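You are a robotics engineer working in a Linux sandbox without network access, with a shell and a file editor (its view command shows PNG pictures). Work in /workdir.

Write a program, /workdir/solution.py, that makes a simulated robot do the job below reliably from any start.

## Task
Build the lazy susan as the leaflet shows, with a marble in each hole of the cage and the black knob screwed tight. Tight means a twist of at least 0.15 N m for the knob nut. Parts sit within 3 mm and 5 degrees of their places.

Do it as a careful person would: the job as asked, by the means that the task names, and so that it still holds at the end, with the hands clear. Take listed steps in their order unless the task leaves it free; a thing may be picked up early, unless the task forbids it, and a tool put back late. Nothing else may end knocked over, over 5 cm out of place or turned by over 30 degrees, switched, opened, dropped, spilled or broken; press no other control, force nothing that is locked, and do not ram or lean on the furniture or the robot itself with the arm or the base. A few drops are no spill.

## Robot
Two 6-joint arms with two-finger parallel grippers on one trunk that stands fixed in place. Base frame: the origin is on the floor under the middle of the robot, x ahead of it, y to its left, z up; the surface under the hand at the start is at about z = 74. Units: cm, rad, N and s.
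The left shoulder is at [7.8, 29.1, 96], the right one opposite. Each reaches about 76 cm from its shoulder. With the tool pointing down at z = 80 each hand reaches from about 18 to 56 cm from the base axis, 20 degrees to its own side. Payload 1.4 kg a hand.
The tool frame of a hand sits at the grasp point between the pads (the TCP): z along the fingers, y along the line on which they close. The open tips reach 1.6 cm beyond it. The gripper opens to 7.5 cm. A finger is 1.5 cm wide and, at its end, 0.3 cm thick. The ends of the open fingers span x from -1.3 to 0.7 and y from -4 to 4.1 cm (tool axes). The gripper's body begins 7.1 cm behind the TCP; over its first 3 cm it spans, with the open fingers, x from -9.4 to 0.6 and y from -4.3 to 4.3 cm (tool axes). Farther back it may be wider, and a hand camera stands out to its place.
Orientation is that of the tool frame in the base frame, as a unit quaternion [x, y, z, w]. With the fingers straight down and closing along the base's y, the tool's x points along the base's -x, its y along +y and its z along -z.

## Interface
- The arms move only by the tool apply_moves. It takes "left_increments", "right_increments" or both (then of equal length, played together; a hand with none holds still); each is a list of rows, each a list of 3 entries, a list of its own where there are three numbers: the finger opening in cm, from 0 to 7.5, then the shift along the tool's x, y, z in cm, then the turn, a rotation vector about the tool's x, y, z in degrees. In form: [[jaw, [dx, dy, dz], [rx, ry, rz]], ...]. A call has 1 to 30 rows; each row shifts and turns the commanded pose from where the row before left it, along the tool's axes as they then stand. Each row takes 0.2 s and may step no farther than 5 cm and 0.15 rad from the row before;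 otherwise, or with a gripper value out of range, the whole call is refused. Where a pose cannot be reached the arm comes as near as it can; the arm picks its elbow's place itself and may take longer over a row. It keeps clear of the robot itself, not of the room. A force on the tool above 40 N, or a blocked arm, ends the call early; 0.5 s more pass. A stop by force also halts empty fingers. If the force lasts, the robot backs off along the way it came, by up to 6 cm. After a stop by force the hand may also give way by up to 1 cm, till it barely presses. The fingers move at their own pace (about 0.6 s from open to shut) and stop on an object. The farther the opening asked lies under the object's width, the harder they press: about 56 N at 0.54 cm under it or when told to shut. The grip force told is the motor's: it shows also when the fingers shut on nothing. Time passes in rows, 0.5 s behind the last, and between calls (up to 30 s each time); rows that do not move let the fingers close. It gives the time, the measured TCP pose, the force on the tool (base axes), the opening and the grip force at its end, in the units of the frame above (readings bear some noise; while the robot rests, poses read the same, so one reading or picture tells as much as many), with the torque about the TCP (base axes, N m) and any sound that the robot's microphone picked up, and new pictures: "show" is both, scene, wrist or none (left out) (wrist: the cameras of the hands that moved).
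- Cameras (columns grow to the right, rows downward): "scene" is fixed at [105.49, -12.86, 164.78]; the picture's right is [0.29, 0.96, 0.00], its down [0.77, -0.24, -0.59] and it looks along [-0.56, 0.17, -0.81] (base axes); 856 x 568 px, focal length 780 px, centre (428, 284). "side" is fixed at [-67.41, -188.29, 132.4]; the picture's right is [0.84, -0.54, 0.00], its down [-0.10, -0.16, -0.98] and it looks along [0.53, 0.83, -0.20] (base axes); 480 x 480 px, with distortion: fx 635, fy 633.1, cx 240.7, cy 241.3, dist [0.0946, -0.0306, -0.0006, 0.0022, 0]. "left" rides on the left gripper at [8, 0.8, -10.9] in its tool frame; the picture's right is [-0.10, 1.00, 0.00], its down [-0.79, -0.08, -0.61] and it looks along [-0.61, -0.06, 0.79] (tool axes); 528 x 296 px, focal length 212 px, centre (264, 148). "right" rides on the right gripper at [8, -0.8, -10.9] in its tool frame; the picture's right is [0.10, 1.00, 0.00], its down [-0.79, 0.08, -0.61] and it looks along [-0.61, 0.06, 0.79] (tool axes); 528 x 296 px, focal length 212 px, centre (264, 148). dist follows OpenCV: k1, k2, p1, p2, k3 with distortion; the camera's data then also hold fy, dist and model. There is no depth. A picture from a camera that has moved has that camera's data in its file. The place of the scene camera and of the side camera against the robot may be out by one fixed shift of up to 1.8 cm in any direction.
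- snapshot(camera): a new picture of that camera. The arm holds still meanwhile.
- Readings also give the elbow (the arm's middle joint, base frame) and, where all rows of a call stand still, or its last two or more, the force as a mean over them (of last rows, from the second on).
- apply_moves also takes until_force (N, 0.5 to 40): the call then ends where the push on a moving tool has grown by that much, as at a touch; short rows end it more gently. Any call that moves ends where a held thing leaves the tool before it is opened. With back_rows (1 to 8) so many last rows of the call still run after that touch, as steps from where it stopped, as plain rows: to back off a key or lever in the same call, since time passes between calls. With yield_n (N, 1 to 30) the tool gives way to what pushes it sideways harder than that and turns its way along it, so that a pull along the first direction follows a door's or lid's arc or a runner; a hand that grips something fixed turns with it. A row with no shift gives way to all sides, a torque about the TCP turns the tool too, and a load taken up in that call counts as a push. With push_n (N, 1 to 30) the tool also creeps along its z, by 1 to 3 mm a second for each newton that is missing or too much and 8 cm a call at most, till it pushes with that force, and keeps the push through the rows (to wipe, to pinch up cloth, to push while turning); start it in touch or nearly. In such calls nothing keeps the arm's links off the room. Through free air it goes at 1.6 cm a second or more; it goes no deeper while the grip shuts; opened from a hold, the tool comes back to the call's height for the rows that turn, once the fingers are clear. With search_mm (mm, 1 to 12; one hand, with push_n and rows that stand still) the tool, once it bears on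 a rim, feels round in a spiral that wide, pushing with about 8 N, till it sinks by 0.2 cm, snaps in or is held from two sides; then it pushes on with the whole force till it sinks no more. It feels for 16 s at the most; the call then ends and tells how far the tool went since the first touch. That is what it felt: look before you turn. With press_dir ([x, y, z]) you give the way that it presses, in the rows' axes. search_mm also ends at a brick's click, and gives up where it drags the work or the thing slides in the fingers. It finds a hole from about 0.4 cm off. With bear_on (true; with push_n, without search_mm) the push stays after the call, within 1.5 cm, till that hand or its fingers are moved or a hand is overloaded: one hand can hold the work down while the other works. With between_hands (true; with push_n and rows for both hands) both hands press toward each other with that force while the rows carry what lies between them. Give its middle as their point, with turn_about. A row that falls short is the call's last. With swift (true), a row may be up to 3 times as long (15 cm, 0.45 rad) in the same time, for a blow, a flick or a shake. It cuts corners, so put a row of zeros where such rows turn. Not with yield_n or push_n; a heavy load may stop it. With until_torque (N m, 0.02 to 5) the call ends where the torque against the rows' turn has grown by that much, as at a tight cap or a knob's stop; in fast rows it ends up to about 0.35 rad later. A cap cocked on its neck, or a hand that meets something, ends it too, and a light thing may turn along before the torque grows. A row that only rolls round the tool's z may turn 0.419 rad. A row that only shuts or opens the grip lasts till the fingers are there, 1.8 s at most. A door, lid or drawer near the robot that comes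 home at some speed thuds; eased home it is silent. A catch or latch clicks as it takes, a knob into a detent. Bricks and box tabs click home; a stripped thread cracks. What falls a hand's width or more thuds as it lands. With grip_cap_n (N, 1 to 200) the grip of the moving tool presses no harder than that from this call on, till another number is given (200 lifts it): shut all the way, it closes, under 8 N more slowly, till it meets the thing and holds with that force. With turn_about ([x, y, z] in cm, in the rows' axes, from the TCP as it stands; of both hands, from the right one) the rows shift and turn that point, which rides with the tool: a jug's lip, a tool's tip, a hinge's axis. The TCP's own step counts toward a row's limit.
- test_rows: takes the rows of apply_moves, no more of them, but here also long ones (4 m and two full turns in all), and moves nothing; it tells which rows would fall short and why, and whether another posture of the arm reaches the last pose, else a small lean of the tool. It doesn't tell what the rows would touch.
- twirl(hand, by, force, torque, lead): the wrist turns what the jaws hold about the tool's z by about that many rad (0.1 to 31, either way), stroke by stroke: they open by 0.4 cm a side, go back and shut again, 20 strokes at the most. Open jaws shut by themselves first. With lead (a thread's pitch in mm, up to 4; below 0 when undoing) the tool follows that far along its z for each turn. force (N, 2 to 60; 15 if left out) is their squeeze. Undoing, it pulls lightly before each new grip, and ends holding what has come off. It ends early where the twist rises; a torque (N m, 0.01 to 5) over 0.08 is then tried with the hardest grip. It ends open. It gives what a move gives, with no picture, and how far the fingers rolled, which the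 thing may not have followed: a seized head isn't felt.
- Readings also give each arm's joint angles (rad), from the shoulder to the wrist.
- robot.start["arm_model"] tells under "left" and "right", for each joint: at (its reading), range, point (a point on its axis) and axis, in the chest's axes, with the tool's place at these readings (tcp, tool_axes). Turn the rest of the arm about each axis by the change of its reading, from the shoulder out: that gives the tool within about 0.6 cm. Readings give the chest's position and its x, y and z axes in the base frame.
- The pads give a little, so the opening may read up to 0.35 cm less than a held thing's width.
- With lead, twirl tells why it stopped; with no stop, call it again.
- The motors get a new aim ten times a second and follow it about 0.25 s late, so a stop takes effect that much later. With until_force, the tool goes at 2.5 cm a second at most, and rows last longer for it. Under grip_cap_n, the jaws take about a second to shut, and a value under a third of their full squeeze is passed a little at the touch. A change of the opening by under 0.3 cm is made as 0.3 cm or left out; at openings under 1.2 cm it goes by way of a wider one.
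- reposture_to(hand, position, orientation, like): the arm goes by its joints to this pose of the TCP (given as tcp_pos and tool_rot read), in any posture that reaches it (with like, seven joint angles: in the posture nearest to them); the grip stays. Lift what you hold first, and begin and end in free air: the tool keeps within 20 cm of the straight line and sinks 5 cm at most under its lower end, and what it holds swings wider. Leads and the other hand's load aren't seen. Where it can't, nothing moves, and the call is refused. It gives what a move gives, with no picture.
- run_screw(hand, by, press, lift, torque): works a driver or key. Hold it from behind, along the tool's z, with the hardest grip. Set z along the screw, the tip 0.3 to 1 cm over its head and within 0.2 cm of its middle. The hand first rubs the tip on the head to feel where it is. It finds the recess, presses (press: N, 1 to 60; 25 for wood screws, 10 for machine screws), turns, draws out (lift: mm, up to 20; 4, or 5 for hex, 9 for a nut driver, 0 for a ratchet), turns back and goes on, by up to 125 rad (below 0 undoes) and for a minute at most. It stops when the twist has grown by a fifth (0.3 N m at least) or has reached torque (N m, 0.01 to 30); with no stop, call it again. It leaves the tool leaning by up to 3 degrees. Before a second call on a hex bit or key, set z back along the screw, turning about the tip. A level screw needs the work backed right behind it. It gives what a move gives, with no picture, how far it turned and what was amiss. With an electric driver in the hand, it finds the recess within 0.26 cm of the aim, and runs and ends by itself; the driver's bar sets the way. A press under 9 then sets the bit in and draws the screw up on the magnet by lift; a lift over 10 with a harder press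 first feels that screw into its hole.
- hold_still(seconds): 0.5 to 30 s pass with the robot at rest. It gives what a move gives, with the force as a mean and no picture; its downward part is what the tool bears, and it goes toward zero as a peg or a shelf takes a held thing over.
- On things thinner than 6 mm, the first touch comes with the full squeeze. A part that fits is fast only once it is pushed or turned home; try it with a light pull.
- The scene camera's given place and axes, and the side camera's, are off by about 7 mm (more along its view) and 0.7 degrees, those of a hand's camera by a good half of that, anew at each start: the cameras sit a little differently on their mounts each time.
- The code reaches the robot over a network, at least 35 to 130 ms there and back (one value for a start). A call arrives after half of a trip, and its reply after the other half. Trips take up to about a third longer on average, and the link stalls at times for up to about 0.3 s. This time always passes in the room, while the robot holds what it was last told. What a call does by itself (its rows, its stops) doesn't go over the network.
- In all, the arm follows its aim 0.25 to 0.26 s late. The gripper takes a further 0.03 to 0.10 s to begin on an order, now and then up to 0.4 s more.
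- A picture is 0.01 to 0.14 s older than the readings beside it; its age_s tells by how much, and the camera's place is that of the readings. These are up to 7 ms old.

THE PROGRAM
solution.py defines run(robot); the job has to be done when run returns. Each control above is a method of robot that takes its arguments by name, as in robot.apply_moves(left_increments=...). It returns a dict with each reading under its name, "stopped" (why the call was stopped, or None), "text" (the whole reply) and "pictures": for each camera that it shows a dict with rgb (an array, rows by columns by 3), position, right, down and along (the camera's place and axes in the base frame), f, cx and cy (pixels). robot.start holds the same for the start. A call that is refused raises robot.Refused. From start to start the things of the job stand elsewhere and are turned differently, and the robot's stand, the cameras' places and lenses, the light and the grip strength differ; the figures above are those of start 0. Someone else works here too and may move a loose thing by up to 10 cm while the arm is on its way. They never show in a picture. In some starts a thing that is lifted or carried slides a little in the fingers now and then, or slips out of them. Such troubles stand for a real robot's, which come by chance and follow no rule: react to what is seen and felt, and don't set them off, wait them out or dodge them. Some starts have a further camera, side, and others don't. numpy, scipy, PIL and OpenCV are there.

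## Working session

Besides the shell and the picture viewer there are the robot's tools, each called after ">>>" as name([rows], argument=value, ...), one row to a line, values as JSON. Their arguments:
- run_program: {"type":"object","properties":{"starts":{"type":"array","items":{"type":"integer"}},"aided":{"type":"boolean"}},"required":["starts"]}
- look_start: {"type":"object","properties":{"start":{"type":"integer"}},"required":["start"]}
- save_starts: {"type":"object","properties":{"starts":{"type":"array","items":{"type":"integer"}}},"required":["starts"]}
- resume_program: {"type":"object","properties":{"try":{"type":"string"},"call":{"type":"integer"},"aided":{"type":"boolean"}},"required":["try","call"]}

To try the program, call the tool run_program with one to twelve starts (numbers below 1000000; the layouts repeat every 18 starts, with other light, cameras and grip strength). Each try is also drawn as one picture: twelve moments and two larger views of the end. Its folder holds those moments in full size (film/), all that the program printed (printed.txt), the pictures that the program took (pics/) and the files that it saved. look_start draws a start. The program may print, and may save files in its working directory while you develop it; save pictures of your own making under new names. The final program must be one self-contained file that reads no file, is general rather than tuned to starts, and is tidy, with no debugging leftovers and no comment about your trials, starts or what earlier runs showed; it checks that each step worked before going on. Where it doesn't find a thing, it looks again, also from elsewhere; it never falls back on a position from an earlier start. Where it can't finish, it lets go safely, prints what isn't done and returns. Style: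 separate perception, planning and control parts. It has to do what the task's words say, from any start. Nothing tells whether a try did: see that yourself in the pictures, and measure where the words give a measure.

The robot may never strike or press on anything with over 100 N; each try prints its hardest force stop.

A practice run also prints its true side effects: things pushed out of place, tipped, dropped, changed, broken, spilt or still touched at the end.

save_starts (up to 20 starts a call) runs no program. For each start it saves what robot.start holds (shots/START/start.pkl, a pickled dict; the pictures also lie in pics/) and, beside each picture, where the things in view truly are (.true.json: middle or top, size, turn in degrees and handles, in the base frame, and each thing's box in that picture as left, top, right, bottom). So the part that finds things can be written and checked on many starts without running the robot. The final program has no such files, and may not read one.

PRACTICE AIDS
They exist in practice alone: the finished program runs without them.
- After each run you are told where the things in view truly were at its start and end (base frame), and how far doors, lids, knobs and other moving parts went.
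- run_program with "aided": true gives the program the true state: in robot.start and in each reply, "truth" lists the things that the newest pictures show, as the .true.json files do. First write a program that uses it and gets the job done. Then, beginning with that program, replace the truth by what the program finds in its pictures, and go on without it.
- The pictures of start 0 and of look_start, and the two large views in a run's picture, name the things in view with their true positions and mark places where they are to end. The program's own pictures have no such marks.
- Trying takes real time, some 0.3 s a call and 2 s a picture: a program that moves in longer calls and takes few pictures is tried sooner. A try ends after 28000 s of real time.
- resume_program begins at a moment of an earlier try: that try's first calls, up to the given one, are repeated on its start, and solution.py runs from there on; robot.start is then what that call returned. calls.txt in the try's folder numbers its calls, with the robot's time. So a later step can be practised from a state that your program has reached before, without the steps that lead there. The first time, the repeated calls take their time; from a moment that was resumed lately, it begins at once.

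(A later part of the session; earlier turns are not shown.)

```bash
cd /workdir && cat src/d_perception.py
```

```text
# ---------------------------------------------------------------- perception

GAMMA = 2.2
# Where something is believed to be; `support` is the share of its edges in view that a picture bore out.
Thing = namedtuple("Thing", "shape pose covariance support", defaults=[0.0])


class View:
    """A hand camera's picture, its pose with the covariance `doubt`, and the fingers that hide part of it."""

    def __init__(self, picture, camera, doubt, tool=None, opening=0.0):
        self.light = cv2.GaussianBlur((picture["rgb"].astype("f4") / 255) ** GAMMA, (0, 0), 0.6)
        self.camera, self.eye, self.doubt, self.tool, self.opening = camera, camera[:3, 3], doubt, tool, opening
        self.focal, self.centre = picture["f"], np.array([picture["cx"], picture["cy"]]) - 0.5
        self.size = np.array(self.light.shape[1::-1])
        self.gradients = {}
        self.fingers, self.rack = np.zeros((2, *self.light.shape[:2]), np.uint8)
        if tool is not None:
            fingers, rack = Fingers(opening).hulls()
            for mask, corners in [(self.fingers, piece) for piece in fingers] + [(self.rack, rack)]:
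                hull = cv2.convexHull(np.int32(np.round(self.project(apply(tool, corners)))))
                cv2.fillPoly(mask, [hull], 1)
                cv2.polylines(mask, [hull], True, 1, 7)
        self.brightness = np.median(self.light.mean(2)[(self.fingers | self.rack) == 0])

    def project(self, points):
        local = (points - self.eye) @ self.camera[:3, :3]
        return self.focal * local[..., :2] / np.maximum(local[..., 2:], 0.5) + self.centre

    def pixel_size(self, point):
        return max((point - self.eye) @ self.camera[:3, 2], 5.0) / self.focal

    def doubt_at(self, point):
        """The covariance that the camera's own uncertain pose lends to a thing at this point."""
        outward = lever(point - self.eye)
        return outward @ self.doubt @ outward.T

    def cells(self, pixels):
        column, row = np.moveaxis(np.clip(np.round(pixels), 0, self.size - 1).astype(int), -1, 0)
        return row, column

    def shows(self, points, dark=False):
        """Which points lie in the picture and clear of the hand; a dark thing is lost against the fingers."""
        pixels = self.project(points)
        cells = self.cells(pixels)
        free = self.fingers[cells] == 0
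        if self.tool is not None and not dark:
            free |= abs((points - self.tool[:3, 3]) @ self.tool[:3, 1]) < self.opening / 2 - 0.25
        return free & (self.rack[cells] == 0) & ((pixels >= 3) & (pixels < self.size - 3)).all(-1)

    def hides(self, points, things, margin):
        """Which points lie behind any of these things."""
        covered = np.zeros(len(points), bool)
        for thing in things:
            back = inverse(thing.pose)
            grown = [Solid(0, s.outer + margin, s.low - margin / 2, s.high + margin / 2) for s in thing.shape.solids]
            covered |= hidden(apply(back, points), apply(back, self.eye), grown)
        return covered

    def edges(self, shape, pose, spacing, blockers):
        """A shape's outline in the base frame, with its pixels and their normals."""
        size = self.pixel_size(pose[:3, 3])
        outline = placed(shape.outline(apply(inverse(pose), self.eye), spacing * size), pose)
        outline = subset(outline, ~self.hides(outline.points, blockers, 2 * size))
        pixels = self.project(outline.points)
        normals = unit(self.project(outline.points + 0.01 * outline.tangents) - pixels)[:, ::-1] * [1, -1]
        away = self.project(outline.points + 0.01 * outline.outward) - pixels
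        return outline, pixels, normals * np.where((away * normals).sum(1) < 0, -1, 1)[:, None]

    def gradient(self, blur):
        """Steps of log colour along the columns and the rows."""
        if blur not in self.gradients:
            smooth = cv2.GaussianBlur(np.log(self.light + 0.01), (0, 0), blur) * (blur + 0.7)
            self.gradients[blur] = np.stack([cv2.Sobel(smooth, -1, 1, 0), cv2.Sobel(smooth, -1, 0, 1)], 2) / 4
        return self.gradients[blur]

    def find_edges(self, pixels, normals, tones, reach):
        """For each pixel, the offset along its normal of the likeliest edge, and that edge's contrast."""
        offsets = np.arange(-reach - 1, reach + 1.01, 0.5)
        line = pixels[:, None] + offsets[:, None] * normals[:, None]
        beside = normals[:, None, ::-1] * [1, -1]
        profile = sum(cv2.remap(self.light, (line + k * beside).astype("f4"), None, cv2.INTER_CUBIC,
                                borderMode=cv2.BORDER_REPLICATE) for k in (-1, 0, 1)) / 3
        steps = (profile[:, 2:] - profile[:, :-2]) / (abs(profile.mean(1, keepdims=True)) + 0.01)
        response = np.where(tones.any(1)[:, None], (steps * tones[:, None]).sum(-1),
                            0.55 * np.linalg.norm(steps, axis=-1))
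        before, middle, after = response[:, :-2], response[:, 1:-1], response[:, 2:]
        offsets = offsets[2:-2]
        liking = np.sqrt(np.maximum(middle, 0)) * np.exp(-0.5 * (offsets / reach) ** 2)
        liking *= (middle >= before) & (middle > after)
        best = np.arange(len(pixels)), liking.argmax(1)
        bend = np.minimum(before[best] - 2 * middle[best] + after[best], -1e-6)
        between = np.clip(0.25 * (before[best] - after[best]) / bend, -0.5, 0.5)
        return offsets[best[1]] + between, np.where(liking[best] > 0, middle[best], 0)

    def colours(self, points):
        """The logs of blueness, yellowness and brightness (against the whole picture's) at these points."""
        red, green, blue = np.moveaxis(self.light[self.cells(self.project(points))] + 0.004, -1, 0)
        return np.log([blue / red, green ** 2 / (red * blue), (red + green + blue) / (3 * self.brightness)])

    def clutter(self, points, sharp_only=False):
        """How strong an edge shows at each point (0 to 1); unseen points count as doubtful."""
        cells = self.cells(self.project(points))
        fine, coarse = (np.sqrt((self.gradient(blur)[cells] ** 2).sum((-1, -2)) / 3) for blur in (1.0, 3.0))
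        strength = 1.6 * fine - 0.8 * coarse if sharp_only else fine
        return np.where(self.shows(points, dark=True), np.clip((strength - 0.12) / 0.2, 0, 1), 0.1)


def painted(view, shape, pose, shifts=np.zeros((1, 3))):
    """Whether the picture has the shape's colour at each of these shifts of a pose."""
    paint = shape.paint
    points = apply(pose, paint.radius * circle(ALONG_X, ALONG_Y, 1, 0.5)[0] + paint.z * UP) + shifts[:, None]
    shown = view.shows(points)
    colours = view.colours(points)
    right = np.all([(low < value) & (value < high) for value, (low, high) in zip(colours, paint[2:5])], 0)
    right |= paint.shiny & (colours[2] > 0.25)
    return (right & shown).sum(1) > 0.6 * shown.sum(1)


def match(view, shape, pose, shifts, blur, blockers=()):
    """How well the picture shows the shape at each of these small shifts of a pose (-1 to 1)."""
    outline, _, normals = view.edges(shape, pose, 2 * blur + 1, blockers)
    if len(normals) < 6:
        return np.zeros(len(shifts))
    signed, members = outline.tones.any(1), np.bincount(outline.groups)
    tones = np.where(signed[:, None], outline.tones, BRIGHTER)
    scores = []
    for chunk in np.array_split(shifts, len(shifts) // 2000 + 1):
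        points = outline.points + chunk[:, None]
        steps = np.einsum("knac,nc->kna", view.gradient(blur)[view.cells(view.project(points))], tones)
        across, along = (steps * normals).sum(-1), (steps * normals[:, ::-1] * [1, -1]).sum(-1)
        strength = np.where(signed, across, abs(across)) - abs(along)
        weights = view.shows(points, shape.silhouette) / np.sqrt(members[outline.groups])
        whole = np.maximum(weights.sum(1), 0.55 * np.sqrt(members).sum())
        scores.append((weights * strength / (abs(strength) + 0.12)).sum(1) / whole)
    return np.concatenate(scores)


def grid(*spans):
    """All sums of steps along the given (direction, reach, step) spans."""
    shifts = np.zeros((1, 3))
    for direction, reach, step in spans:
        count = np.round(reach / step)
        line = np.arange(-count, count + 1)[:, None] * step * np.asarray(direction)
        shifts = (shifts[:, None] + line).reshape(-1, 3)
    return shifts


def refine(view, shape, pose, prior, covariance, blockers=(), reaches=(3, 2, 1.5, 1.5)):
    """Pulls a pose onto the picture's edges, weighed against a prior pose with this covariance."""
    known, slack = np.linalg.inv(covariance), shape.facets / view.pixel_size(pose[:3, 3])
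    for reach in np.add(reaches, slack):
        outline, pixels, normals = view.edges(shape, pose, 2.5, blockers)
        shown = view.shows(outline.points, shape.silhouette)
        outline, pixels, normals = subset(outline, shown), pixels[shown], normals[shown]
        if len(pixels) < 8:
            return Thing(shape, prior, covariance)
        misses, contrasts = view.find_edges(pixels, normals, outline.tones, reach)
        local = (outline.points - view.eye) @ view.camera[:3, :3]
        by_point = np.c_[normals, -(normals * local[:, :2]).sum(1) / local[:, 2]] @ view.camera[:3, :3].T
        by_point *= view.focal / local[:, 2:]
        # Each feature's edge may also lie a little inward or outward as a whole.
        members = np.eye(outline.groups.max() + 1)[outline.groups]
        slope = np.c_[by_point, np.cross(outline.points - pose[:3, 3], by_point), members]
        held = np.eye(slope.shape[1]) / 0.2 ** 2
        held[:6, :6] = known
        pull = np.r_[known @ difference(prior, pose), np.zeros(members.shape[1])]
        trust, left = contrasts ** 2 / (contrasts ** 2 + 0.08 ** 2) / (0.4 + slack) ** 2, misses
        for width in (reach, 0.5 * reach, 0.3 * reach + 0.5 * slack):
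            weighted = slope.T * trust / (1 + (left / width) ** 2)
            normal = weighted @ slope + held
            step = np.linalg.solve(normal, weighted @ misses + pull)
            left = misses - slope @ step
        pose = moved(pose, step[:3], step[3:6])
    shares = 1 / np.sqrt(members.sum(0))[outline.groups]
    support = np.average((abs(left) < 0.8 + slack) * np.minimum(contrasts / 0.08, 1), weights=shares)
    return Thing(shape, pose, np.linalg.inv(normal)[:6, :6], support)


def locate(view, shape, prior, covariance, blockers=()):
    """Looks for a shape wherever the prior's covariance lets it be, and fits it there."""
    middle = apply(prior, [0, 0, shape.height / 2])
    size, sight = view.pixel_size(middle), unit(middle - view.eye)
    variances, directions = np.linalg.eigh(covariance[:3, :3])
    spans, blur = [], 1.0 if shape.radius < 15 * size or variances[2] < (4 * size) ** 2 else 2.0
    for sigma, direction in zip(np.sqrt(variances), directions.T):
        in_picture = np.linalg.norm(np.cross(direction, sight)) + shape.radius / (size * view.focal)
        spans.append((direction, 3 * sigma, max(1.5 * blur * size / min(in_picture, 1.0), sigma / 6)))
    shifts = grid(*spans)
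    distances = np.einsum("ka,ab,kb->k", shifts, np.linalg.inv(covariance[:3, :3]), shifts)
    shifts, distances = shifts[distances < 10], distances[distances < 10]
    scores = match(view, shape, prior, shifts, blur, blockers) - 0.005 * distances
    start = moved(prior, shifts[scores.argmax()])
    return refine(view, shape, start, prior, covariance, blockers, (2 + 1.5 * blur, 3, 2, 1.5, 1.5))


def recognise(view, thing, blockers=()):
    """The thing where the picture shows it, near where it was believed to be; None if it isn't there.

    Its colour has to be right too, unless it is large in the picture and nearly all its edges fit.
    """
    shape, pose = thing.shape, thing.pose
    covariance = thing.covariance + view.doubt_at(pose[:3, 3])
    round_shape = shape.centred()
    if len(round_shape.features) < len(shape.features) and covariance[5, 5] > (3 * DEG) ** 2:
        rough = locate(view, round_shape, pose, covariance, blockers).pose
        spins = [upright(0, angle) for angle in np.arange(-30, 30, 2) * DEG]
        spin = max(spins, key=lambda s: match(view, shape, rough @ s, np.zeros((1, 3)), 1.0, blockers)[0])
        fit = refine(view, shape, rough @ spin, pose @ spin, covariance, blockers)
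    else:
        fit = locate(view, shape, pose, covariance, blockers)
    if fit.support > 0.92 and shape.radius > 12 * view.pixel_size(fit.pose[:3, 3]):
        return fit
    return fit if fit.support > shape.proof and (not shape.paint or painted(view, shape, fit.pose)[0]) else None


def scan(view, shape, place, reach, rise=0.5, blockers=()):
    """Things of this shape within `reach` of a place and about `rise` of its height, likeliest first."""
    cell, round_shape, hits = 6.0, shape.centred(), []
    for centre in place + grid((ALONG_X, reach, cell), (ALONG_Y, reach, cell)):
        pixel, size = view.project(centre), view.pixel_size(centre)
        drop = view.eye[2] - centre[2]
        if (pixel < -20).any() or (pixel > view.size + 20).any() or apart(centre, view.eye) > 2.2 * drop:
            continue
        blur = 1.0 if shape.radius < 15 * size else 2.0
        step, depth = 1.5 * blur * size, rise + np.sqrt(view.doubt_at(centre)[2, 2])
        sight = (view.eye - centre) / drop
        shifts = grid((ALONG_X, cell / 2, step), (ALONG_Y, cell / 2, step), (sight, depth, step * drop / shape.radius))
        if shape.paint:
            shifts = shifts[painted(view, shape, upright(centre), shifts)]
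        for spin in shape.spins if len(shifts) else ():
            scores = match(view, round_shape, upright(centre, spin), shifts, blur, blockers)
            hits += [(scores[k], centre + shifts[k], spin) for k in np.flatnonzero(scores > 0.2)]
    tried, found = {spin: [] for spin in shape.spins}, []
    for _, spot, spin in sorted(hits, key=lambda hit: -hit[0]):
        if len(tried[spin]) < shape.tries and all(apart(spot, other) > 1.6 * shape.radius for other in tried[spin]):
            tried[spin].append(spot)
            guess = Thing(shape, upright(spot, spin), spread(0.3, rise, shape.wobble, 30 * DEG))
            found.append(recognise(view, guess, blockers))
    return sorted(filter(None, found), key=lambda thing: -thing.support)


def find_again(view, thing, reach=12.0, blockers=(), wanted=lambda thing: True):
    """The thing where it was believed to be, or else the nearest like it within reach; None if there is none."""
    found = recognise(view, thing, blockers)
    if found and wanted(found):
        return found
    others = filter(wanted, scan(view, thing.shape, thing.pose[:3, 3], reach, blockers=blockers))
    return min(others, key=lambda other: apart(other.pose[:3, 3], thing.pose[:3, 3]) - 50 * other.support, default=None)


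def tracked(view, before, found, blockers):
    """A thing as found anew, unless it fits as well right by the place where the same camera saw it before."""
    covariance = spread(0.15, 0.01, 0.05 * DEG, 2 * DEG)
    close_by = refine(view, before.shape, before.pose, before.pose, covariance, blockers, (2, 1.5, 1.5))
    if found and found.support > close_by.support + 0.05:
        return found
    return close_by if close_by.support > before.shape.proof else before


def agreed(views, thing):
    """A thing where the sight lines to its fits in several views meet, with the mean of their support."""
    shape, covariance = thing.shape, spread(0.4, 0.5, thing.shape.wobble, 8 * DEG)
    fits = [locate(view, shape, thing.pose, covariance) for view in views]
    middles = np.array([apply(fit.pose, shape.grip.height * UP) for fit in fits])
    sights = unit(middles - [view.eye for view in views])
    weights = [(fit.support + 0.01) ** 4 * (np.eye(3) - 0.98 * np.outer(s, s)) for fit, s in zip(fits, sights)]
    middle = np.linalg.solve(sum(weights), np.einsum("kab,kb->a", weights, middles))
    best = np.argmax([fit.support for fit in fits])
    return Thing(shape, moved(fits[best].pose, middle - middles[best]), spread(0.25, 0.25, shape.wobble, 5 * DEG),
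                 np.mean([fit.support for fit in fits]))


def stands_out(views, thing):
    """Whether a lying bush's grey stops at its ends, unlike the shade along a tray's wall; other things pass."""
    if thing.shape not in TOPPLED[BUSH]:
        return True
    band = apply(thing.pose, grid((ALONG_X, 2.2, 0.2), (ALONG_Y, 0.3, 0.3)) + 1.35 * UP)
    beyond = apply(thing.pose, [[side * x, 0, 0.8] for side in (-1, 1) for x in (3.5, 3.8, 4.1)])
    return np.mean([np.median(view.colours(band)[0]) - view.colours(beyond)[0].mean() for view in views]) > 0.45


def find_stance(views, part, place):
    """The part near a place, standing or toppled as the views best agree on; None if they don't show it."""
    sightings = [thing for view in views for shape in stances(part) for thing in scan(view, shape, place, 3, 0.8)[:4]]
    things = [agreed(views, sighting) for sighting in sightings]
    likely = [thing for thing in things if thing.support > 0.6 and stands_out(views, thing)]
    return max(likely, key=lambda thing: thing.support + 0.06 * (thing.shape is part), default=None)


def on_table(pose):
    """The level pose on the table right under this one."""
    return upright(np.r_[pose[:2, 3], TABLE_Z], heading(pose[:3, 0]))


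def at_rest(thing, across=0.2):
    """What to expect of a thing that was just seen, given that it stands level."""
    up = np.sqrt(thing.covariance[2, 2] + 0.1 ** 2)
    return thing._replace(pose=levelled(thing.pose), covariance=spread(across, up, 0.3 * DEG, 5 * DEG))


def measure_mount(picture, opening, mount):
    """The camera's pose in the frame of the fingers, from where it shows them; None if they aren't clear."""
    outward = lever(-mount[:3, 3])
    covariance = outward @ spread(0.3, 0.3, 0.3 * DEG, 0.3 * DEG) @ outward.T
    fit = locate(View(picture, mount, None), Fingers(opening), np.eye(4), covariance)
    return inverse(fit.pose) @ mount if fit.support > 0.6 else None


def measure_load(view, load):
    """Where a held part lies now, in the tool frame; None if it doesn't show between the fingers."""
    pads = make_pose([0, 0, 0.8])
    ahead, pivot = (0.1, 0.1) if load.shape is MARBLE else (0.3, 2.5)

    def fit_near(swing, slack):
        pose = moved(pads, 0, swing * DEG * ALONG_Y) @ inverse(pads) @ load.pose
        outward = lever((pose - pads)[:3, 3])
        in_grip = np.diag(np.square([ahead * slack, 0.05, 0.3 * slack, 0.7 * DEG, pivot * slack * DEG, 0.7 * DEG]))
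        covariance = turned_covariance(outward @ in_grip @ outward.T, view.tool[:3, :3])
        return locate(view, load.shape, view.tool @ pose, covariance)

    # A fit that supposes more sliding, or a wide part swung between the pads, has to be the better borne out.
    guesses = [(0, 0.3, 0.0), (0, 1, 0.08)] + [(0, 3, 0.16)] * (load.shape is not MARBLE)
    guesses += [(swing, 1, 0.16) for swing in (-18, -12, -6, 6, 12, 18) if load.shape.radius > 2]
    fits = [(fit_near(swing, slack), handicap) for swing, slack, handicap in guesses]
    fit = max(fits, key=lambda pair: pair[0].support - pair[1])[0]
    return fit._replace(pose=inverse(view.tool) @ fit.pose) if fit.support > 0.45 else None


def filled_holes(view, stack, before):
    """The cage's holes that hold a marble; one that the picture doesn't show stays as it was before."""
    filled = []
    for hole in HOLES:
        seat = stack.pose @ make_pose([*hole, SEATS[MARBLE]])
        points = apply(seat, MARBLE.paint.radius * circle(ALONG_X, ALONG_Y, 1, 0.5)[0] + MARBLE.paint.z * UP)
        shown = view.shows(points, dark=True) & ~view.hides(points, [stack._replace(shape=assembly([BUSH]))], 0.3)
        blue = view.colours(points)[0] > MARBLE.paint.blueness[0]
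        if blue[shown].mean() > 0.6 if shown.mean() > 0.4 else hole in before:
            filled.append(hole)
    return filled
```

```bash
cd /workdir && cat dev.py | head -120; grep -n 'MOUNT\|ERRORS\|mount' runs/052_start7018/say.txt | head -20 | cut -c1-250
```

```text
# ---- development hooks
import pickle, sys, time, traceback
np.set_printoptions(precision=2, suppress=True, linewidth=220)
_NAMES = {'base': 'turntable base', 'stack': 'turntable base', 'bush': 'bush', 'cage': 'marble cage', 'marble': 'marble', 'top': 'turntable top', 'washer': 'thick washer', 'knob': 'knob nut'}
_D = dict(views=[], fits=[], truth=[], t=0, calls=0, depth=0, job=None)
_F = open('say.txt', 'w')
def say(*a): print('%6.1f c%d' % (_D['t'], _D['calls']), *a, file=_F, flush=True)
def _caller(skip=('send', 'nudge', 'follow', 'w', '_caller', 'apply_moves', '<lambda>', '<genexpr>', '<listcomp>'), n=3):
    return '<'.join([f.name for f in traceback.extract_stack()[::-1] if f.name not in skip][:n])
def _truth(shape, pose, T=None):
    ts = [t for t in (T or _D['truth']) if t['name'] == _NAMES.get(shape.name)]
    if not ts: return ''
    h = 9.6 if shape.name == 'stack' else shape.height
    c = apply(pose, [0, 0, h / 2]); t = min(ts, key=lambda t: np.linalg.norm(c - t['centre']))
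    return 'err %s tilt %s/%.1f' % (c - t['centre'], t['tilt'], lean_of(pose) / DEG)
class _Robot:
    def __init__(s, r): s.r = r; s.start = r.start; s.Refused = r.Refused
    def apply_moves(s, **kw):
        rep = s.r.apply_moves(**kw); side = 'left' if 'left_increments' in kw else 'right'; rows = kw[side + '_increments']
        _D['t'] = rep['time_s']; _D['calls'] += 1
        if rep.get('pictures') and 'truth' in rep: _D['truth'] = rep['truth']
        h = [h for h in _D['job'].hands if h.side == side][0]; old = h.reply; h.reply = rep
        extra = [l for l in rep['text'].split('\n') if not l.startswith(('left_', 'right_', 'chest', 'time', 'right j', 'left j', 'truth', 'taken'))]
        P = h.pose
        say(' .', side[0], _caller(), 'n', len(rows), 'p', P[:3, 3], 'yt %.0f %.0f' % (yaw_of(P) / DEG, np.arccos(-P[2, 2]) / DEG), 'lag', difference(h.reading, h.aim)[:3], 'F', np.array(rep[side + '_ft_force']), 'Tz', rep[side + '_torque'][2], 'w', rep[side + '_grip_width'], ' '.join(extra)[:300])
        extra = [l for l in extra if not l.startswith('stops so far')]
        if extra: say('EXTRA', ' | '.join(extra)[:400])
        h.reply = old
        return rep
_look = Hand.look
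def look(s, *a, **k):
    v = _look(s, *a, **k); p = s.reply['pictures'][s.side]; v.index = len(_D['views'])
    _D['views'].append(dict(jpg=cv2.imencode('.png', p['rgb'])[1], f=p['f'], cx=p['cx'], cy=p['cy'], camera=v.camera, doubt=v.doubt, tool=v.tool, opening=v.opening, side=s.side, truth=s.reply.get('truth'), tag=_caller(('look', '_caller')), t=_D['t'], call=_D['calls'], joints=s.joints, reading=s.reading))
    say('LOOK', v.index, s.side, _D['views'][-1]['tag']); return v
Hand.look = look
def _plain(x):
    if isinstance(x, Toppled): return ('P', x.name, TOPPLED[BUSH if x.name == 'bush' else KNOB].index(x))
    if isinstance(x, Shape): return ('S', x.name, [tuple(s) for s in x.solids], [(type(f).__name__, tuple(f)) for f in x.features], x.paint and tuple(x.paint), x.silhouette)
    if isinstance(x, Thing): return ('T', _plain(x.shape), *x[1:])
    if isinstance(x, (list, tuple)): return [_plain(y) for y in x]
    return None if callable(x) else x
def _wrap(name):
    f = globals()[name]
    def w(view, *a, **k):
        _D['depth'] += 1; t0 = time.process_time()
        try: r = f(view, *a, **k)
        finally: _D['depth'] -= 1
        if (_D['depth'] == 0 or name == 'scan') and not _D.get('quiet'):
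            _D['fits'].append((view.index, name, _plain(a), {q: _plain(x) for q, x in k.items()}, _plain(r)))
            sh = a[0] if isinstance(a[0], Shape) else a[0].shape
            if not r and name != 'scan': say('FIT', view.index, name, sh.name, 'NONE')
            for x in (r if isinstance(r, list) else [r] if r else []):
                P = view.tool @ x.pose if name == 'measure_load' else x.pose
                say('FIT', view.index, name, sh.name + ('~%.0f' % (heading(P[:3, 0]) / DEG) if isinstance(sh, Toppled) and sh.tops[0][0] else '~~' if isinstance(sh, Toppled) else ''), P[:3, 3], 'sup %.2f' % x.support, 'sd', np.sqrt(np.diag(x.covariance))[:3], _truth(sh, P), ('moved %s %s' % (difference(x.pose, a[0].pose)[:3], difference(x.pose, a[0].pose)[3:] / DEG)) if name == 'measure_load' else '', '%.1fs' % (time.process_time() - t0))
        return r
    globals()[name] = w
for _n in ('recognise', 'scan', 'find_again', 'measure_load'): _wrap(_n)
_init = Job.__init__
def _jinit(s, r): _init(s, r); _D['job'] = s
Job.__init__ = _jinit
_print = print
def print(*a, **k):
    if 'file' not in k: say('PRINT', *a)
    _print(*a, **k)
_run = run
def run(robot):
    t0 = time.time()
    try: _run(_Robot(robot))
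    except Exception: say(traceback.format_exc()); _print(traceback.format_exc()[-600:])
    finally:
        say('END real %.0f cpu %.0f views %d' % (time.time() - t0, time.process_time(), len(_D['views'])))
        for h in _D['job'].hands: say('ERRORS', h.side, h.model.errors[:10] / DEG, h.model.errors[10:13], h.model.errors[13:16] / DEG, h.model.errors[16:19], h.model.errors[19:] / DEG, h.model.origin, difference(h.model.mount, h.given_mount)[:3])
        pickle.dump(dict(views=_D['views'], fits=_D['fits']), open('log.pkl', 'wb'))
_fs = find_stance
def find_stance(views, part, place):
    t0 = time.process_time(); _D['depth'] += 1; _D['quiet'] = True
    try: r = _fs(views, part, place)
    finally: _D['depth'] -= 1; _D['quiet'] = False
    _D['fits'].append((-1, 'stance', [v.index for v in views], dict(part=part.name, place=place), _plain(r)))
    ts = [t for v in views for t in _D['views'][v.index]['truth'] or [] if t['name'] == _NAMES[part.name]]
    say('STANCE', [v.index for v in views], part.name, 'at', place, 'NONE' if not r else '%d %s hd %.0f lean %.0f sup %.2f' % (stances(part).index(r.shape), r.pose[:3, 3], heading(r.pose[:3, 0]) / DEG, lean_of(r.pose) / DEG, r.support), ts and 'true %s tilt %s' % (ts[0]['centre'], ts[0]['tilt']), '%.1fs' % (time.process_time() - t0))
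    return r
897: 943.3 c566 ERRORS right [ 0.01  1.36  0.34  1.53  0.87  0.78 -0.   -0.02 -0.2  -0.93] [-0.4  -0.13  0.21] [-0.08 -0.08  0.31] [-0.    0.   -0.45] [-0.09 -0.48  0.  ] [2.28 0.14 0.  ] [0. 0. 0.]
898: 943.3 c566 ERRORS left [ 0.01  0.54  0.05 -0.51  0.48 -2.77  0.01 -0.04  0.47  0.42] [-0.06  0.04 -0.08] [-0.17 -0.   -0.05] [-0.   -0.   -0.17] [-0.12 -0.85 -0.  ] [0. 0. 0.] [ 0.42 -0.19  0.29]
```

```bash
cd /workdir && cat src/b_parts.py && cat lv.py
```

```text
# ---------------------------------------------------------------- part models

TABLE_Z = 74.0

# How the colour changes across an edge, outward from the part's axis (weights of log R, G, B).
ANY = (0.0, 0.0, 0.0)
BRIGHTER, DARKER = (0.4, 0.4, 0.2), (-0.4, -0.4, -0.2)
BLUER, REDDER = (-0.8, 0.0, 0.8), (0.8, 0.0, -0.8)
WHITER, WOODIER = (-0.5, 0.1, 0.8), (0.5, -0.1, -0.8)
WARMER = (0.9, 0.2, -0.3)

Solid = namedtuple("Solid", "inner outer low high")
# A ring's `near` tone holds on the half toward the eye; None stands for an edge too faint to use.
Ring = namedtuple("Ring", "radius z near far at", defaults=[(0, 0)])
Wall = namedtuple("Wall", "radius low high tone")
Ball = namedtuple("Ball", "radius z tone at", defaults=[(0, 0)])
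# The colour on a circle about the axis, as ranges of what View.colours measures; glare may wash out a shiny one.
Paint = namedtuple("Paint", "radius z blueness yellowness brightness shiny", defaults=[(-9, 9)] * 3 + [False])
# The point `height` up a part's axis goes `depth` beyond the TCP, and the tips stay above the height `floor`.
Grip = namedtuple("Grip", "height depth floor opening width force")
Outline = namedtuple("Outline", "points tangents outward tones groups")


def subset(outline, keep):
    return Outline(*(field[keep] for field in outline))


def placed(outline, pose):
    turn = pose[:3, :3].T
    return Outline(apply(pose, outline.points), outline.tangents @ turn, outline.outward @ turn, *outline[3:])


def hidden(points, eye, solids):
    """Which points the solids, all about the z axis, hide from the eye."""
    covered, ray = np.zeros(len(points), bool), eye - points
    climb = np.where(abs(ray[:, 2]) < 1e-6, 1e-6, ray[:, 2])
    nearest = -(points * ray)[:, :2].sum(1) / np.maximum((ray[:, :2] ** 2).sum(1), 1e-9)
    for solid in solids:
        ends = np.array([solid.low + 0.03 - points[:, 2], solid.high - 0.03 - points[:, 2]]) / climb
        enter, leave = np.maximum(ends.min(0), 0), np.minimum(ends.max(0), 1)
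        along = np.array([enter, leave, np.clip(nearest, enter, np.maximum(enter, leave))])
        radii = np.linalg.norm(points[:, :2] + along[..., None] * ray[:, :2], axis=-1)
        covered |= (leave > enter) & (radii[2] < solid.outer - 0.03) & (radii.max(0) > solid.inner + 0.03)
    return covered


def circle(first, second, radius, spacing):
    """Unit vectors outward from and along a circle, about `spacing` apart."""
    count = int(np.clip(2 * np.pi * radius / spacing, 10, 120))
    angles = (np.arange(count)[:, None] + 0.5) * 2 * np.pi / count
    return np.cos(angles) * first + np.sin(angles) * second, np.cos(angles) * second - np.sin(angles) * first


def trace(feature, eye, spacing):
    """Points, tangents, outward directions and tones of one feature as seen from the eye."""
    if isinstance(feature, Wall):
        toward, distance = unit(eye * [1, 1, 0]), max(np.hypot(*eye[:2]), 1.01 * feature.radius)
        ahead = feature.radius / distance
        length = (feature.high - feature.low) * distance / np.linalg.norm(eye)
        count = int(np.clip(length / spacing, 2, 30))
        sides = np.repeat([[-1.0], [1.0]], count, 0)
        outward = ahead * toward + sides * np.sqrt(1 - ahead ** 2) * np.cross(UP, toward)
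        heights = np.tile(np.linspace(feature.low, feature.high, count + 2)[1:-1], 2)
        points = feature.radius * outward + heights[:, None] * UP
        return points, np.tile(UP, (2 * count, 1)), outward, np.tile(feature.tone, (2 * count, 1))
    centre = np.r_[feature.at, feature.z]
    toward = unit(eye - centre)
    side = unit(np.cross(UP, toward + 1e-6))
    if isinstance(feature, Ball):
        outward, tangents = circle(side, np.cross(toward, side), feature.radius, spacing)
        ahead = feature.radius / np.linalg.norm(eye - centre)
        points = centre + feature.radius * (ahead * toward + np.sqrt(1 - ahead ** 2) * outward)
        return points, tangents, outward, np.tile(feature.tone, (len(points), 1))
    outward, tangents = circle(side, np.cross(UP, side), feature.radius, spacing)
    points = centre + feature.radius * outward
    near = (outward * (eye - points)).sum(1) > 0
    keep = np.where(near, feature.near is not None, feature.far is not None)
    tones = np.where(near[:, None], feature.near or ANY, feature.far or ANY)
    return points[keep], tangents[keep], outward[keep], tones[keep]


class Shape:
    """A body of revolution about its z axis, with the origin under its foot.

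    `facets` is how far it is from round, and `proof` the share of its edges that a picture has to bear out.
    """

    spins, tries, wobble = [0.0], 12, 0.5 * DEG

    def __init__(self, name, solids, features, paint=None, grip=None, silhouette=False, facets=0.0, proof=0.55):
        self.name, self.solids, self.features, self.paint, self.grip = name, solids, features, paint, grip
        self.silhouette, self.facets, self.proof = silhouette, facets, proof
        self.radius = max(solid.outer for solid in solids)
        self.height = max(solid.high for solid in solids)

    def outline(self, eye, spacing):
        """The edges that can be seen from the eye, in the shape's own frame."""
        traces = [trace(feature, eye, spacing) for feature in self.features]
        groups = np.repeat(np.arange(len(traces)), [len(t[0]) for t in traces])
        outline = Outline(*(np.concatenate(field) for field in zip(*traces)), groups)
        covered = hidden(outline.points, eye, self.solids)
        if self.silhouette:
            covered |= hidden(outline.points, 2 * outline.points - eye, self.solids)
        return subset(outline, ~covered)

    def centred(self):
        """The shape with only those features that don't depend on its turn about the axis."""
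        shape = copy(self)
        shape.features = [feature for feature in self.features if not any(getattr(feature, "at", ()))]
        return shape


class Toppled(Shape):
    """A part that lies on its side or stands on its head, with the origin under the point where it is gripped.

    `looks` is the shape that it shows as, `shine` higher up than it is. `tops` are the directions of the ends
    that may be its top, and `spins` its turns that look different.
    """

    MIDDLE, tries, wobble = 2.8, 4, 5 * DEG

    def __init__(self, part, looks, tops, spins, paint, shine=0.0):
        self.part, self.looks, self.tops, self.spins = part, looks, np.array(tops), spins
        lean = np.arccos(tops[0][2])
        middle = np.interp(lean, [np.pi / 2, np.pi], [part.radius, part.height - self.MIDDLE])
        self.stance = make_pose((middle + shine) * UP, rotation([0, lean, 0])) @ make_pose(-self.MIDDLE * UP)
        grip = part.grip._replace(height=middle, depth=0.2, floor=0.2, opening=5.5)
        super().__init__(part.name, [Solid(0, self.MIDDLE, 0, 2 * middle)], looks.features, paint, grip,
                         silhouette=True, facets=looks.facets, proof=0.6)

    def outline(self, eye, spacing):
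        return placed(self.looks.outline(apply(inverse(self.stance), eye), spacing), self.stance)


def lifted(items, rise):
    """Solids or features, set higher by `rise`."""
    return [item._replace(**{key: getattr(item, key) + rise for key in ("z", "low", "high") if key in item._fields})
            for item in items]


HOLES = [(6.2 * np.cos(k * np.pi / 3), 6.2 * np.sin(k * np.pi / 3)) for k in range(6)]
BOLT_TIP = 9.6

BASE = Shape("base", [Solid(0, 9.5, 0, 2.0), Solid(0, 0.4, 2.0, BOLT_TIP)],
             [Ring(5.0, 2.0, WHITER, WHITER), Ring(7.4, 2.0, WOODIER, WOODIER), Ring(9.5, 2.0, None, ANY),
              Ring(9.5, 0, BRIGHTER, None)],
             Paint(6.2, 2.0, (-1.25, 0.7)), Grip(6.0, 0.0, 2.0, 4.0, 0.75, 200))
BUSH = Shape("bush", [Solid(0.45, 1.0, 0, 5.5)],
             [Ring(0.45, 5.5, BRIGHTER, BRIGHTER), Ring(1.0, 5.5, WOODIER, WOODIER), Wall(1.0, 0, 5.5, ANY),
              Ring(1.0, 0, ANY, None)],
             Paint(0.72, 5.5, (-1.5, 0.7), brightness=(-1.5, 9)), Grip(4.2, 0.0, 0.0, 4.0, 1.9, 200), proof=0.62)
CAGE = Shape("cage", [Solid(1.04, 8.1, 0, 0.71), Solid(1.04, 1.9, 0.71, 2.0)],
             [Ring(8.11, 0.71, DARKER, WOODIER), Ring(1.04, 2.0, BRIGHTER, BRIGHTER)]
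             + [Ring(1.17, 0.71, BRIGHTER, BRIGHTER, hole) for hole in HOLES],
             Paint(4.2, 0.71, (-1.15, 0.7)), Grip(1.55, 1.0, 0.78, 6.0, 3.7, 200))
MARBLE = Shape("marble", [Solid(0, 0.7, 0.4, 1.8), Solid(0, 1.0, 0.8, 1.4)], [Ball(1.05, 1.1, REDDER)],
               Paint(0.55, 1.1, (0.3, 9)), Grip(1.1, 0.85, 0.2, 3.6, 2.1, 15))
TOP = Shape("top", [Solid(1.05, 11.1, 0, 1.2), Solid(10.7, 11.1, 1.2, 2.3), Solid(1.05, 2.19, 1.2, 2.97)],
            [Ring(11.15, 2.1, DARKER, None), Ring(11.36, 2.07, None, ANY), Ring(10.74, 2.3, None, BRIGHTER),
             Ring(10.43, 1.22, None, DARKER), Ring(2.2, 2.97, DARKER, None), Ring(2.2, 1.3, BRIGHTER, None),
             Ring(1.05, 3.2, BRIGHTER, BRIGHTER)],
            Paint(6.2, 1.2, (-3.0, -0.5)), Grip(2.3, 1.0, 1.3, 6.5, 4.3, 200))
WASHER = Shape("washer", [Solid(0.45, 1.6, 0, 0.9)],
               [Ring(1.585, 0.9, ANY, ANY), Ring(1.585, 0, BLUER, None), Ring(0.45, 0.9, BRIGHTER, BRIGHTER)],
               Paint(1.05, 0.9, yellowness=(0.7, 9), shiny=True), Grip(0.55, 1.25, 0.07, 5.0, 3.1, 200), proof=0.7)
KNOB = Shape("knob", [Solid(0, 1.14, 0, 2.0), Solid(0, 1.73, 2.0, 3.69), Solid(0, 1.4, 3.69, 4.1)],
             [Ring(1.4, 4.1, None, ANY), Ring(1.73, 3.69, None, WARMER), Wall(1.73, 2.0, 3.69, WARMER),
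              Ring(1.73, 2.0, WARMER, None), Wall(1.14, 0, 1.35, WARMER), Ring(1.14, 0, WARMER, None)],
             Paint(0.9, 2.3, (-1.15, 0.7), brightness=(-9, 0.2)), Grip(3.0, 0.6, 2.2, 5.5, 3.4, 25),
             silhouette=True, facets=0.04, proof=0.6)

# The flanks of a lying bush mirror what it lies on, so it shows as the grey band along its back.
LESS_GREY = (0.67, -0.03, -0.8)
BUSH_BAND = Shape("bush", [Solid(0, 0.72, 0, 5.5)],
                  [Wall(0.72, 0, 2.75, LESS_GREY), Wall(0.72, 2.75, 5.5, LESS_GREY)]
                  + [Ring(0.72, z, LESS_GREY, LESS_GREY) for z in (0, 5.5)], silhouette=True, facets=0.15)
KNOB_ALL_ROUND = Shape("knob", KNOB.solids,
                       [Ring(*ring, WARMER, WARMER) for ring in ((1.14, 0), (1.73, 2.0), (1.73, 3.69), (1.4, 4.1))]
                       + [Wall(1.14, 0, 1.35, WARMER), Wall(1.73, 2.0, 3.69, WARMER)], silhouette=True, facets=0.04)
SPINS = np.arange(0, 360, 15) * DEG
TOPPLED = {BUSH: [Toppled(BUSH, BUSH_BAND, [ALONG_X, -ALONG_X], SPINS[:12], Paint(0.3, 1.4, (-0.6, 0.7)), 0.3)],
           KNOB: [Toppled(KNOB, KNOB_ALL_ROUND, [ALONG_X], SPINS, KNOB.paint._replace(z=1.7)),
                  Toppled(KNOB, KNOB_ALL_ROUND, [-UP], SPINS[:1], KNOB.paint._replace(z=1.3))]}

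# How high each part's foot lies over the table when it sits in its place.
SEATS = {BUSH: 2.0, CAGE: 2.08, MARBLE: 2.0, TOP: 4.2, WASHER: 7.45, KNOB: 8.35}


def stances(part):
    """The shapes that a loose part may show as."""
    return [part, *TOPPLED.get(part, [])]


def assembly(parts, filled=()):
    """The base with these parts on it and marbles in these holes, with the edges that then show."""
    solids = BASE.solids + [solid for part in parts for solid in lifted(part.solids, SEATS[part])]
    if TOP in parts:
        features = lifted(TOP.features[:-1], SEATS[TOP])
        features += lifted(WASHER.features[:2], SEATS[WASHER]) if WASHER in parts else []
    elif CAGE in parts:
        empty = [feature for feature in CAGE.features[2:] if feature.at not in filled]
        marbles = [MARBLE.features[0]._replace(at=hole) for hole in filled]
        features = BASE.features[2:] + lifted(CAGE.features[:1] + empty, SEATS[CAGE]) + lifted(marbles, SEATS[MARBLE])
    else:
        features = BASE.features
    clear = 0.2 + max([7.5] + [SEATS[part] + part.height for part in parts])
    return Shape("stack", solids, features, grip=BASE.grip._replace(height=clear + 0.6, depth=1.0, floor=clear))


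# A finger's corners in the tool frame, with y counted outward from its pad.
FINGER = np.array([[-4.61, 0, -4.43], [-1.18, 0, 0.7], [-0.27, 0, 1.52], [0.46, 0, 1.58], [0.65, 0.24, 1.44],
                   [0.66, 0.5, -0.04], [0.69, 0.72, -1.35], [0.71, 1.83, -4.03], [0.7, 3.6, -6.0],
                   [-4.6, 3.6, -7.0], [-4.6, 0, -7.0], [0.7, 0, -7.0]])


class Fingers:
    """The outline of a hand's own two fingers in its camera, in the tool frame."""

    # Two corners, the direction away from the finger, and how many points lie between.
    EDGES = [(0, 1, (-1, 0, 0.6), 14), (1, 2, (-1, 0, 0.8), 3), (3, 4, (0, 0, 1), 3), (4, 5, (0, 1, 0), 8),
             (5, 6, (0, 1, 0), 8), (6, 7, (0, 1, 0), 10)]
    radius, height, facets, silhouette = 0, 0, 0, False

    def __init__(self, opening):
        self.corners = [(FINGER + [0, opening / 2, 0]) * [1, side, 1] for side in (-1, 1)]

    def outline(self, eye, spacing):
        rows = [(corners[a] + (k + 0.5) / count * (corners[b] - corners[a]), unit(corners[b] - corners[a]),
                 np.multiply(away, [1, side, 1]), BRIGHTER, 0)
                for side, corners in zip((-1, 1), self.corners)
                for a, b, away, count in self.EDGES for k in range(count)]
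        return Outline(*(np.array(field) for field in zip(*rows)))

    def hulls(self):
        """Sets of corners whose convex hulls cover the fingers, and one for the rack behind them."""
        fingers = [corners[piece] for corners in self.corners for piece in (np.r_[0:8], np.r_[0, 7:12])]
        return fingers, np.array([[x, y, -6.5] for x in (-9.4, 0.6) for y in (-4.8, 4.8)])


import pickle,glob,time,json,sys
exec(''.join(open(f).read() for f in sorted(glob.glob('src/*.py'))))
from mont import mont
np.set_printoptions(precision=2,suppress=True,linewidth=200)
SH={s.name:s for s in (BASE,BUSH,CAGE,MARBLE,TOP,WASHER,KNOB)}
NAMES={'turntable base':BASE,'bush':BUSH,'marble cage':CAGE,'marble':MARBLE,'turntable top':TOP,'thick washer':WASHER,'knob nut':KNOB}
_L={}
def log(run):
    if run not in _L: _L[run]=pickle.load(open(sorted(glob.glob(f'runs/{run}*'))[0]+'/log.pkl','rb'))
    return _L[run]
def getview(run,i):
    e=log(run)['views'][i];rgb=cv2.imdecode(e['jpg'],1)
    v=View(dict(rgb=rgb,f=e['f'],cx=e['cx'],cy=e['cy']),e['camera'],e['doubt'],e['tool'],e['opening']);v.raw=rgb;v.e=e;v.index=i;return v
def unplain(x):
    if isinstance(x,tuple) and x and isinstance(x[0],str) and x[0]=='P': return TOPPLED[SH[x[1]]][x[2]]
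    if isinstance(x,tuple) and x and isinstance(x[0],str) and x[0]=='S':
        if x[1] in SH and len(x[3])==len(SH[x[1]].features): return SH[x[1]]
        return Shape(x[1],[Solid(*s) for s in x[2]],[globals()[n](*f) for n,f in x[3]],x[4] and Paint(*x[4]),None,x[5])
    if isinstance(x,tuple) and x and isinstance(x[0],str) and x[0]=='T': return Thing(unplain(x[1]),*x[2:])
    if isinstance(x,list): return [unplain(y) for y in x]
    return x
def fits(run,i): return [(n,unplain(a),{q:unplain(x) for q,x in k.items()},unplain(r)) for j,n,a,k,r in log(run)['fits'] if j==i]
def truepose(t): return upright(np.array(t['centre'])-[0,0,t['size'][2]/2],t['yaw']*DEG)
def overlay(v,things,c=None,half=None,w=528,h=None,gain=1.0):
    if c is None: z=w/528;h=int(296*z);A=np.array([[z,0,0.],[0,z,0]])
    else: z=w/2/half;h=h or int(w*.8);A=np.array([[z,0,w/2-z*c[0]],[0,z,h/2-z*c[1]]])
    im=cv2.warpAffine(np.uint8(255*(v.raw[:,:,::-1]/255.)**gain),A,(w,h),flags=cv2.INTER_CUBIC)
    for t in things:
        o,px,n=v.edges(t.shape,t.pose,2.5,());k=v.shows(o.points,t.shape.silhouette);o,px,n=subset(o,k),px[k],n[k]
        if len(px):
            off,con=v.find_edges(px,n,o.tones,1.5)
            for p,f,k in zip(px,off,con): cv2.circle(im,tuple(np.int32(np.round(A@np.r_[p,1]))),1 if z>1.5 else 0,(0,255,0) if abs(f)<.8 and k>.05 else (0,0,255),-1)
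    return im
def results(run,i):
    v=getview(run,i);out=[]
    for n,a,k,r in fits(run,i):
        for x in (r if isinstance(r,list) else [r] if r else []):
            out.append(x._replace(pose=v.tool@x.pose) if n=='measure_load' else x)
    return v,out
def zoom(v,t,things,w=400,half=None,gain=1.0):
    c=v.project(apply(t.pose,[0,0,t.shape.height/2]));half=half or min(max(26,1.35*max(t.shape.radius,t.shape.height/1.6)/v.pixel_size(t.pose[:3,3])),230)
    return overlay(v,things,c,half,w,gain=gain)
if __name__=='__main__':
    # lv.py run mode cols idx...   mode: f full, z zoom on last fit, r raw zoom
    run,mode,cols=sys.argv[1:4];ims=[];labs=[]
    for s in sys.argv[4:]:
        r,i=s.split(':') if ':' in s else (run,s)
        v,ts=results(r,int(i))
        ims.append(overlay(v,ts,w=int(mode[1:] or 528)) if mode[0]=='f' or not ts else zoom(v,ts[-1],ts if mode[0]=='z' else [],int(mode[1:] or 400)));labs.append(s+' '+v.e['tag'][:24])
    H=max(i.shape[0] for i in ims);W=max(i.shape[1] for i in ims)
    ims=[cv2.copyMakeBorder(i,0,H-i.shape[0],0,W-i.shape[1],0) for i in ims]
    mont(ims,'v/lv.png',int(cols),1,labs)
```

```bash
cd /workdir && grep -h 'ERRORS' runs/0[34]*/say.txt runs/05*/say.txt | awk '{print $4, $0}' | sed -E 's/.*ERRORS (left|right).*\] (\[[^]]*\])$/\1 \2/' | sort | uniq -c | sort -rn | head -20; grep -l 'ERRORS.*\[0\. 0\. 0\.\]$' runs/*/say.txt | tail -40; grep -n 'learn_mount' src/*.py
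```

```text
      3 right [-0.42  0.26  0.41]
      3 left [-0.03  0.03 -0.53]
      2 right [0.13 0.04 0.55]
      2 right [-0.25  0.22  0.72]
      2 right [-0.22 -0.26  0.68]
      2 right [-0.18 -0.67  0.21]
      2 right [-0.14  0.35  0.56]
      2 right [-0.11 -0.02  0.75]
      2 right [ 0.24 -0.11  0.54]
      2 left [-0.42  0.02  0.01]
      2 left [-0.15 -0.19 -0.19]
      2 left [-0.06 -0.23  0.39]
      2 left [ 0.81  0.21 -1.03]
      2 left [ 0.4   0.21 -0.73]
      2 left [ 0.06 -0.13 -0.95]
      1 right [0.59 0.26 0.36]
      1 right [0.57 0.26 0.39]
      1 right [0.05 0.25 0.1 ]
      1 right [0. 0. 0.]
      1 right [-0.66 -0.45  0.75]
runs/022_start11/say.txt
runs/022_start12/say.txt
runs/022_start13/say.txt
runs/022_start14/say.txt
runs/022_start15/say.txt
runs/022_start16/say.txt
runs/022_start17/say.txt
runs/022_start22/say.txt
runs/022_start23/say.txt
runs/022_start26/say.txt
runs/024_start1012/say.txt
runs/052_start7018/say.txt
src/f_control.py:170:    def look(self, learn_mount=False):
src/f_control.py:176:        mount = measure_mount(picture, opening, self.given_mount) if learn_mount else None
src/g_job.py:223:            view = hand.look(learn_mount=True)
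```

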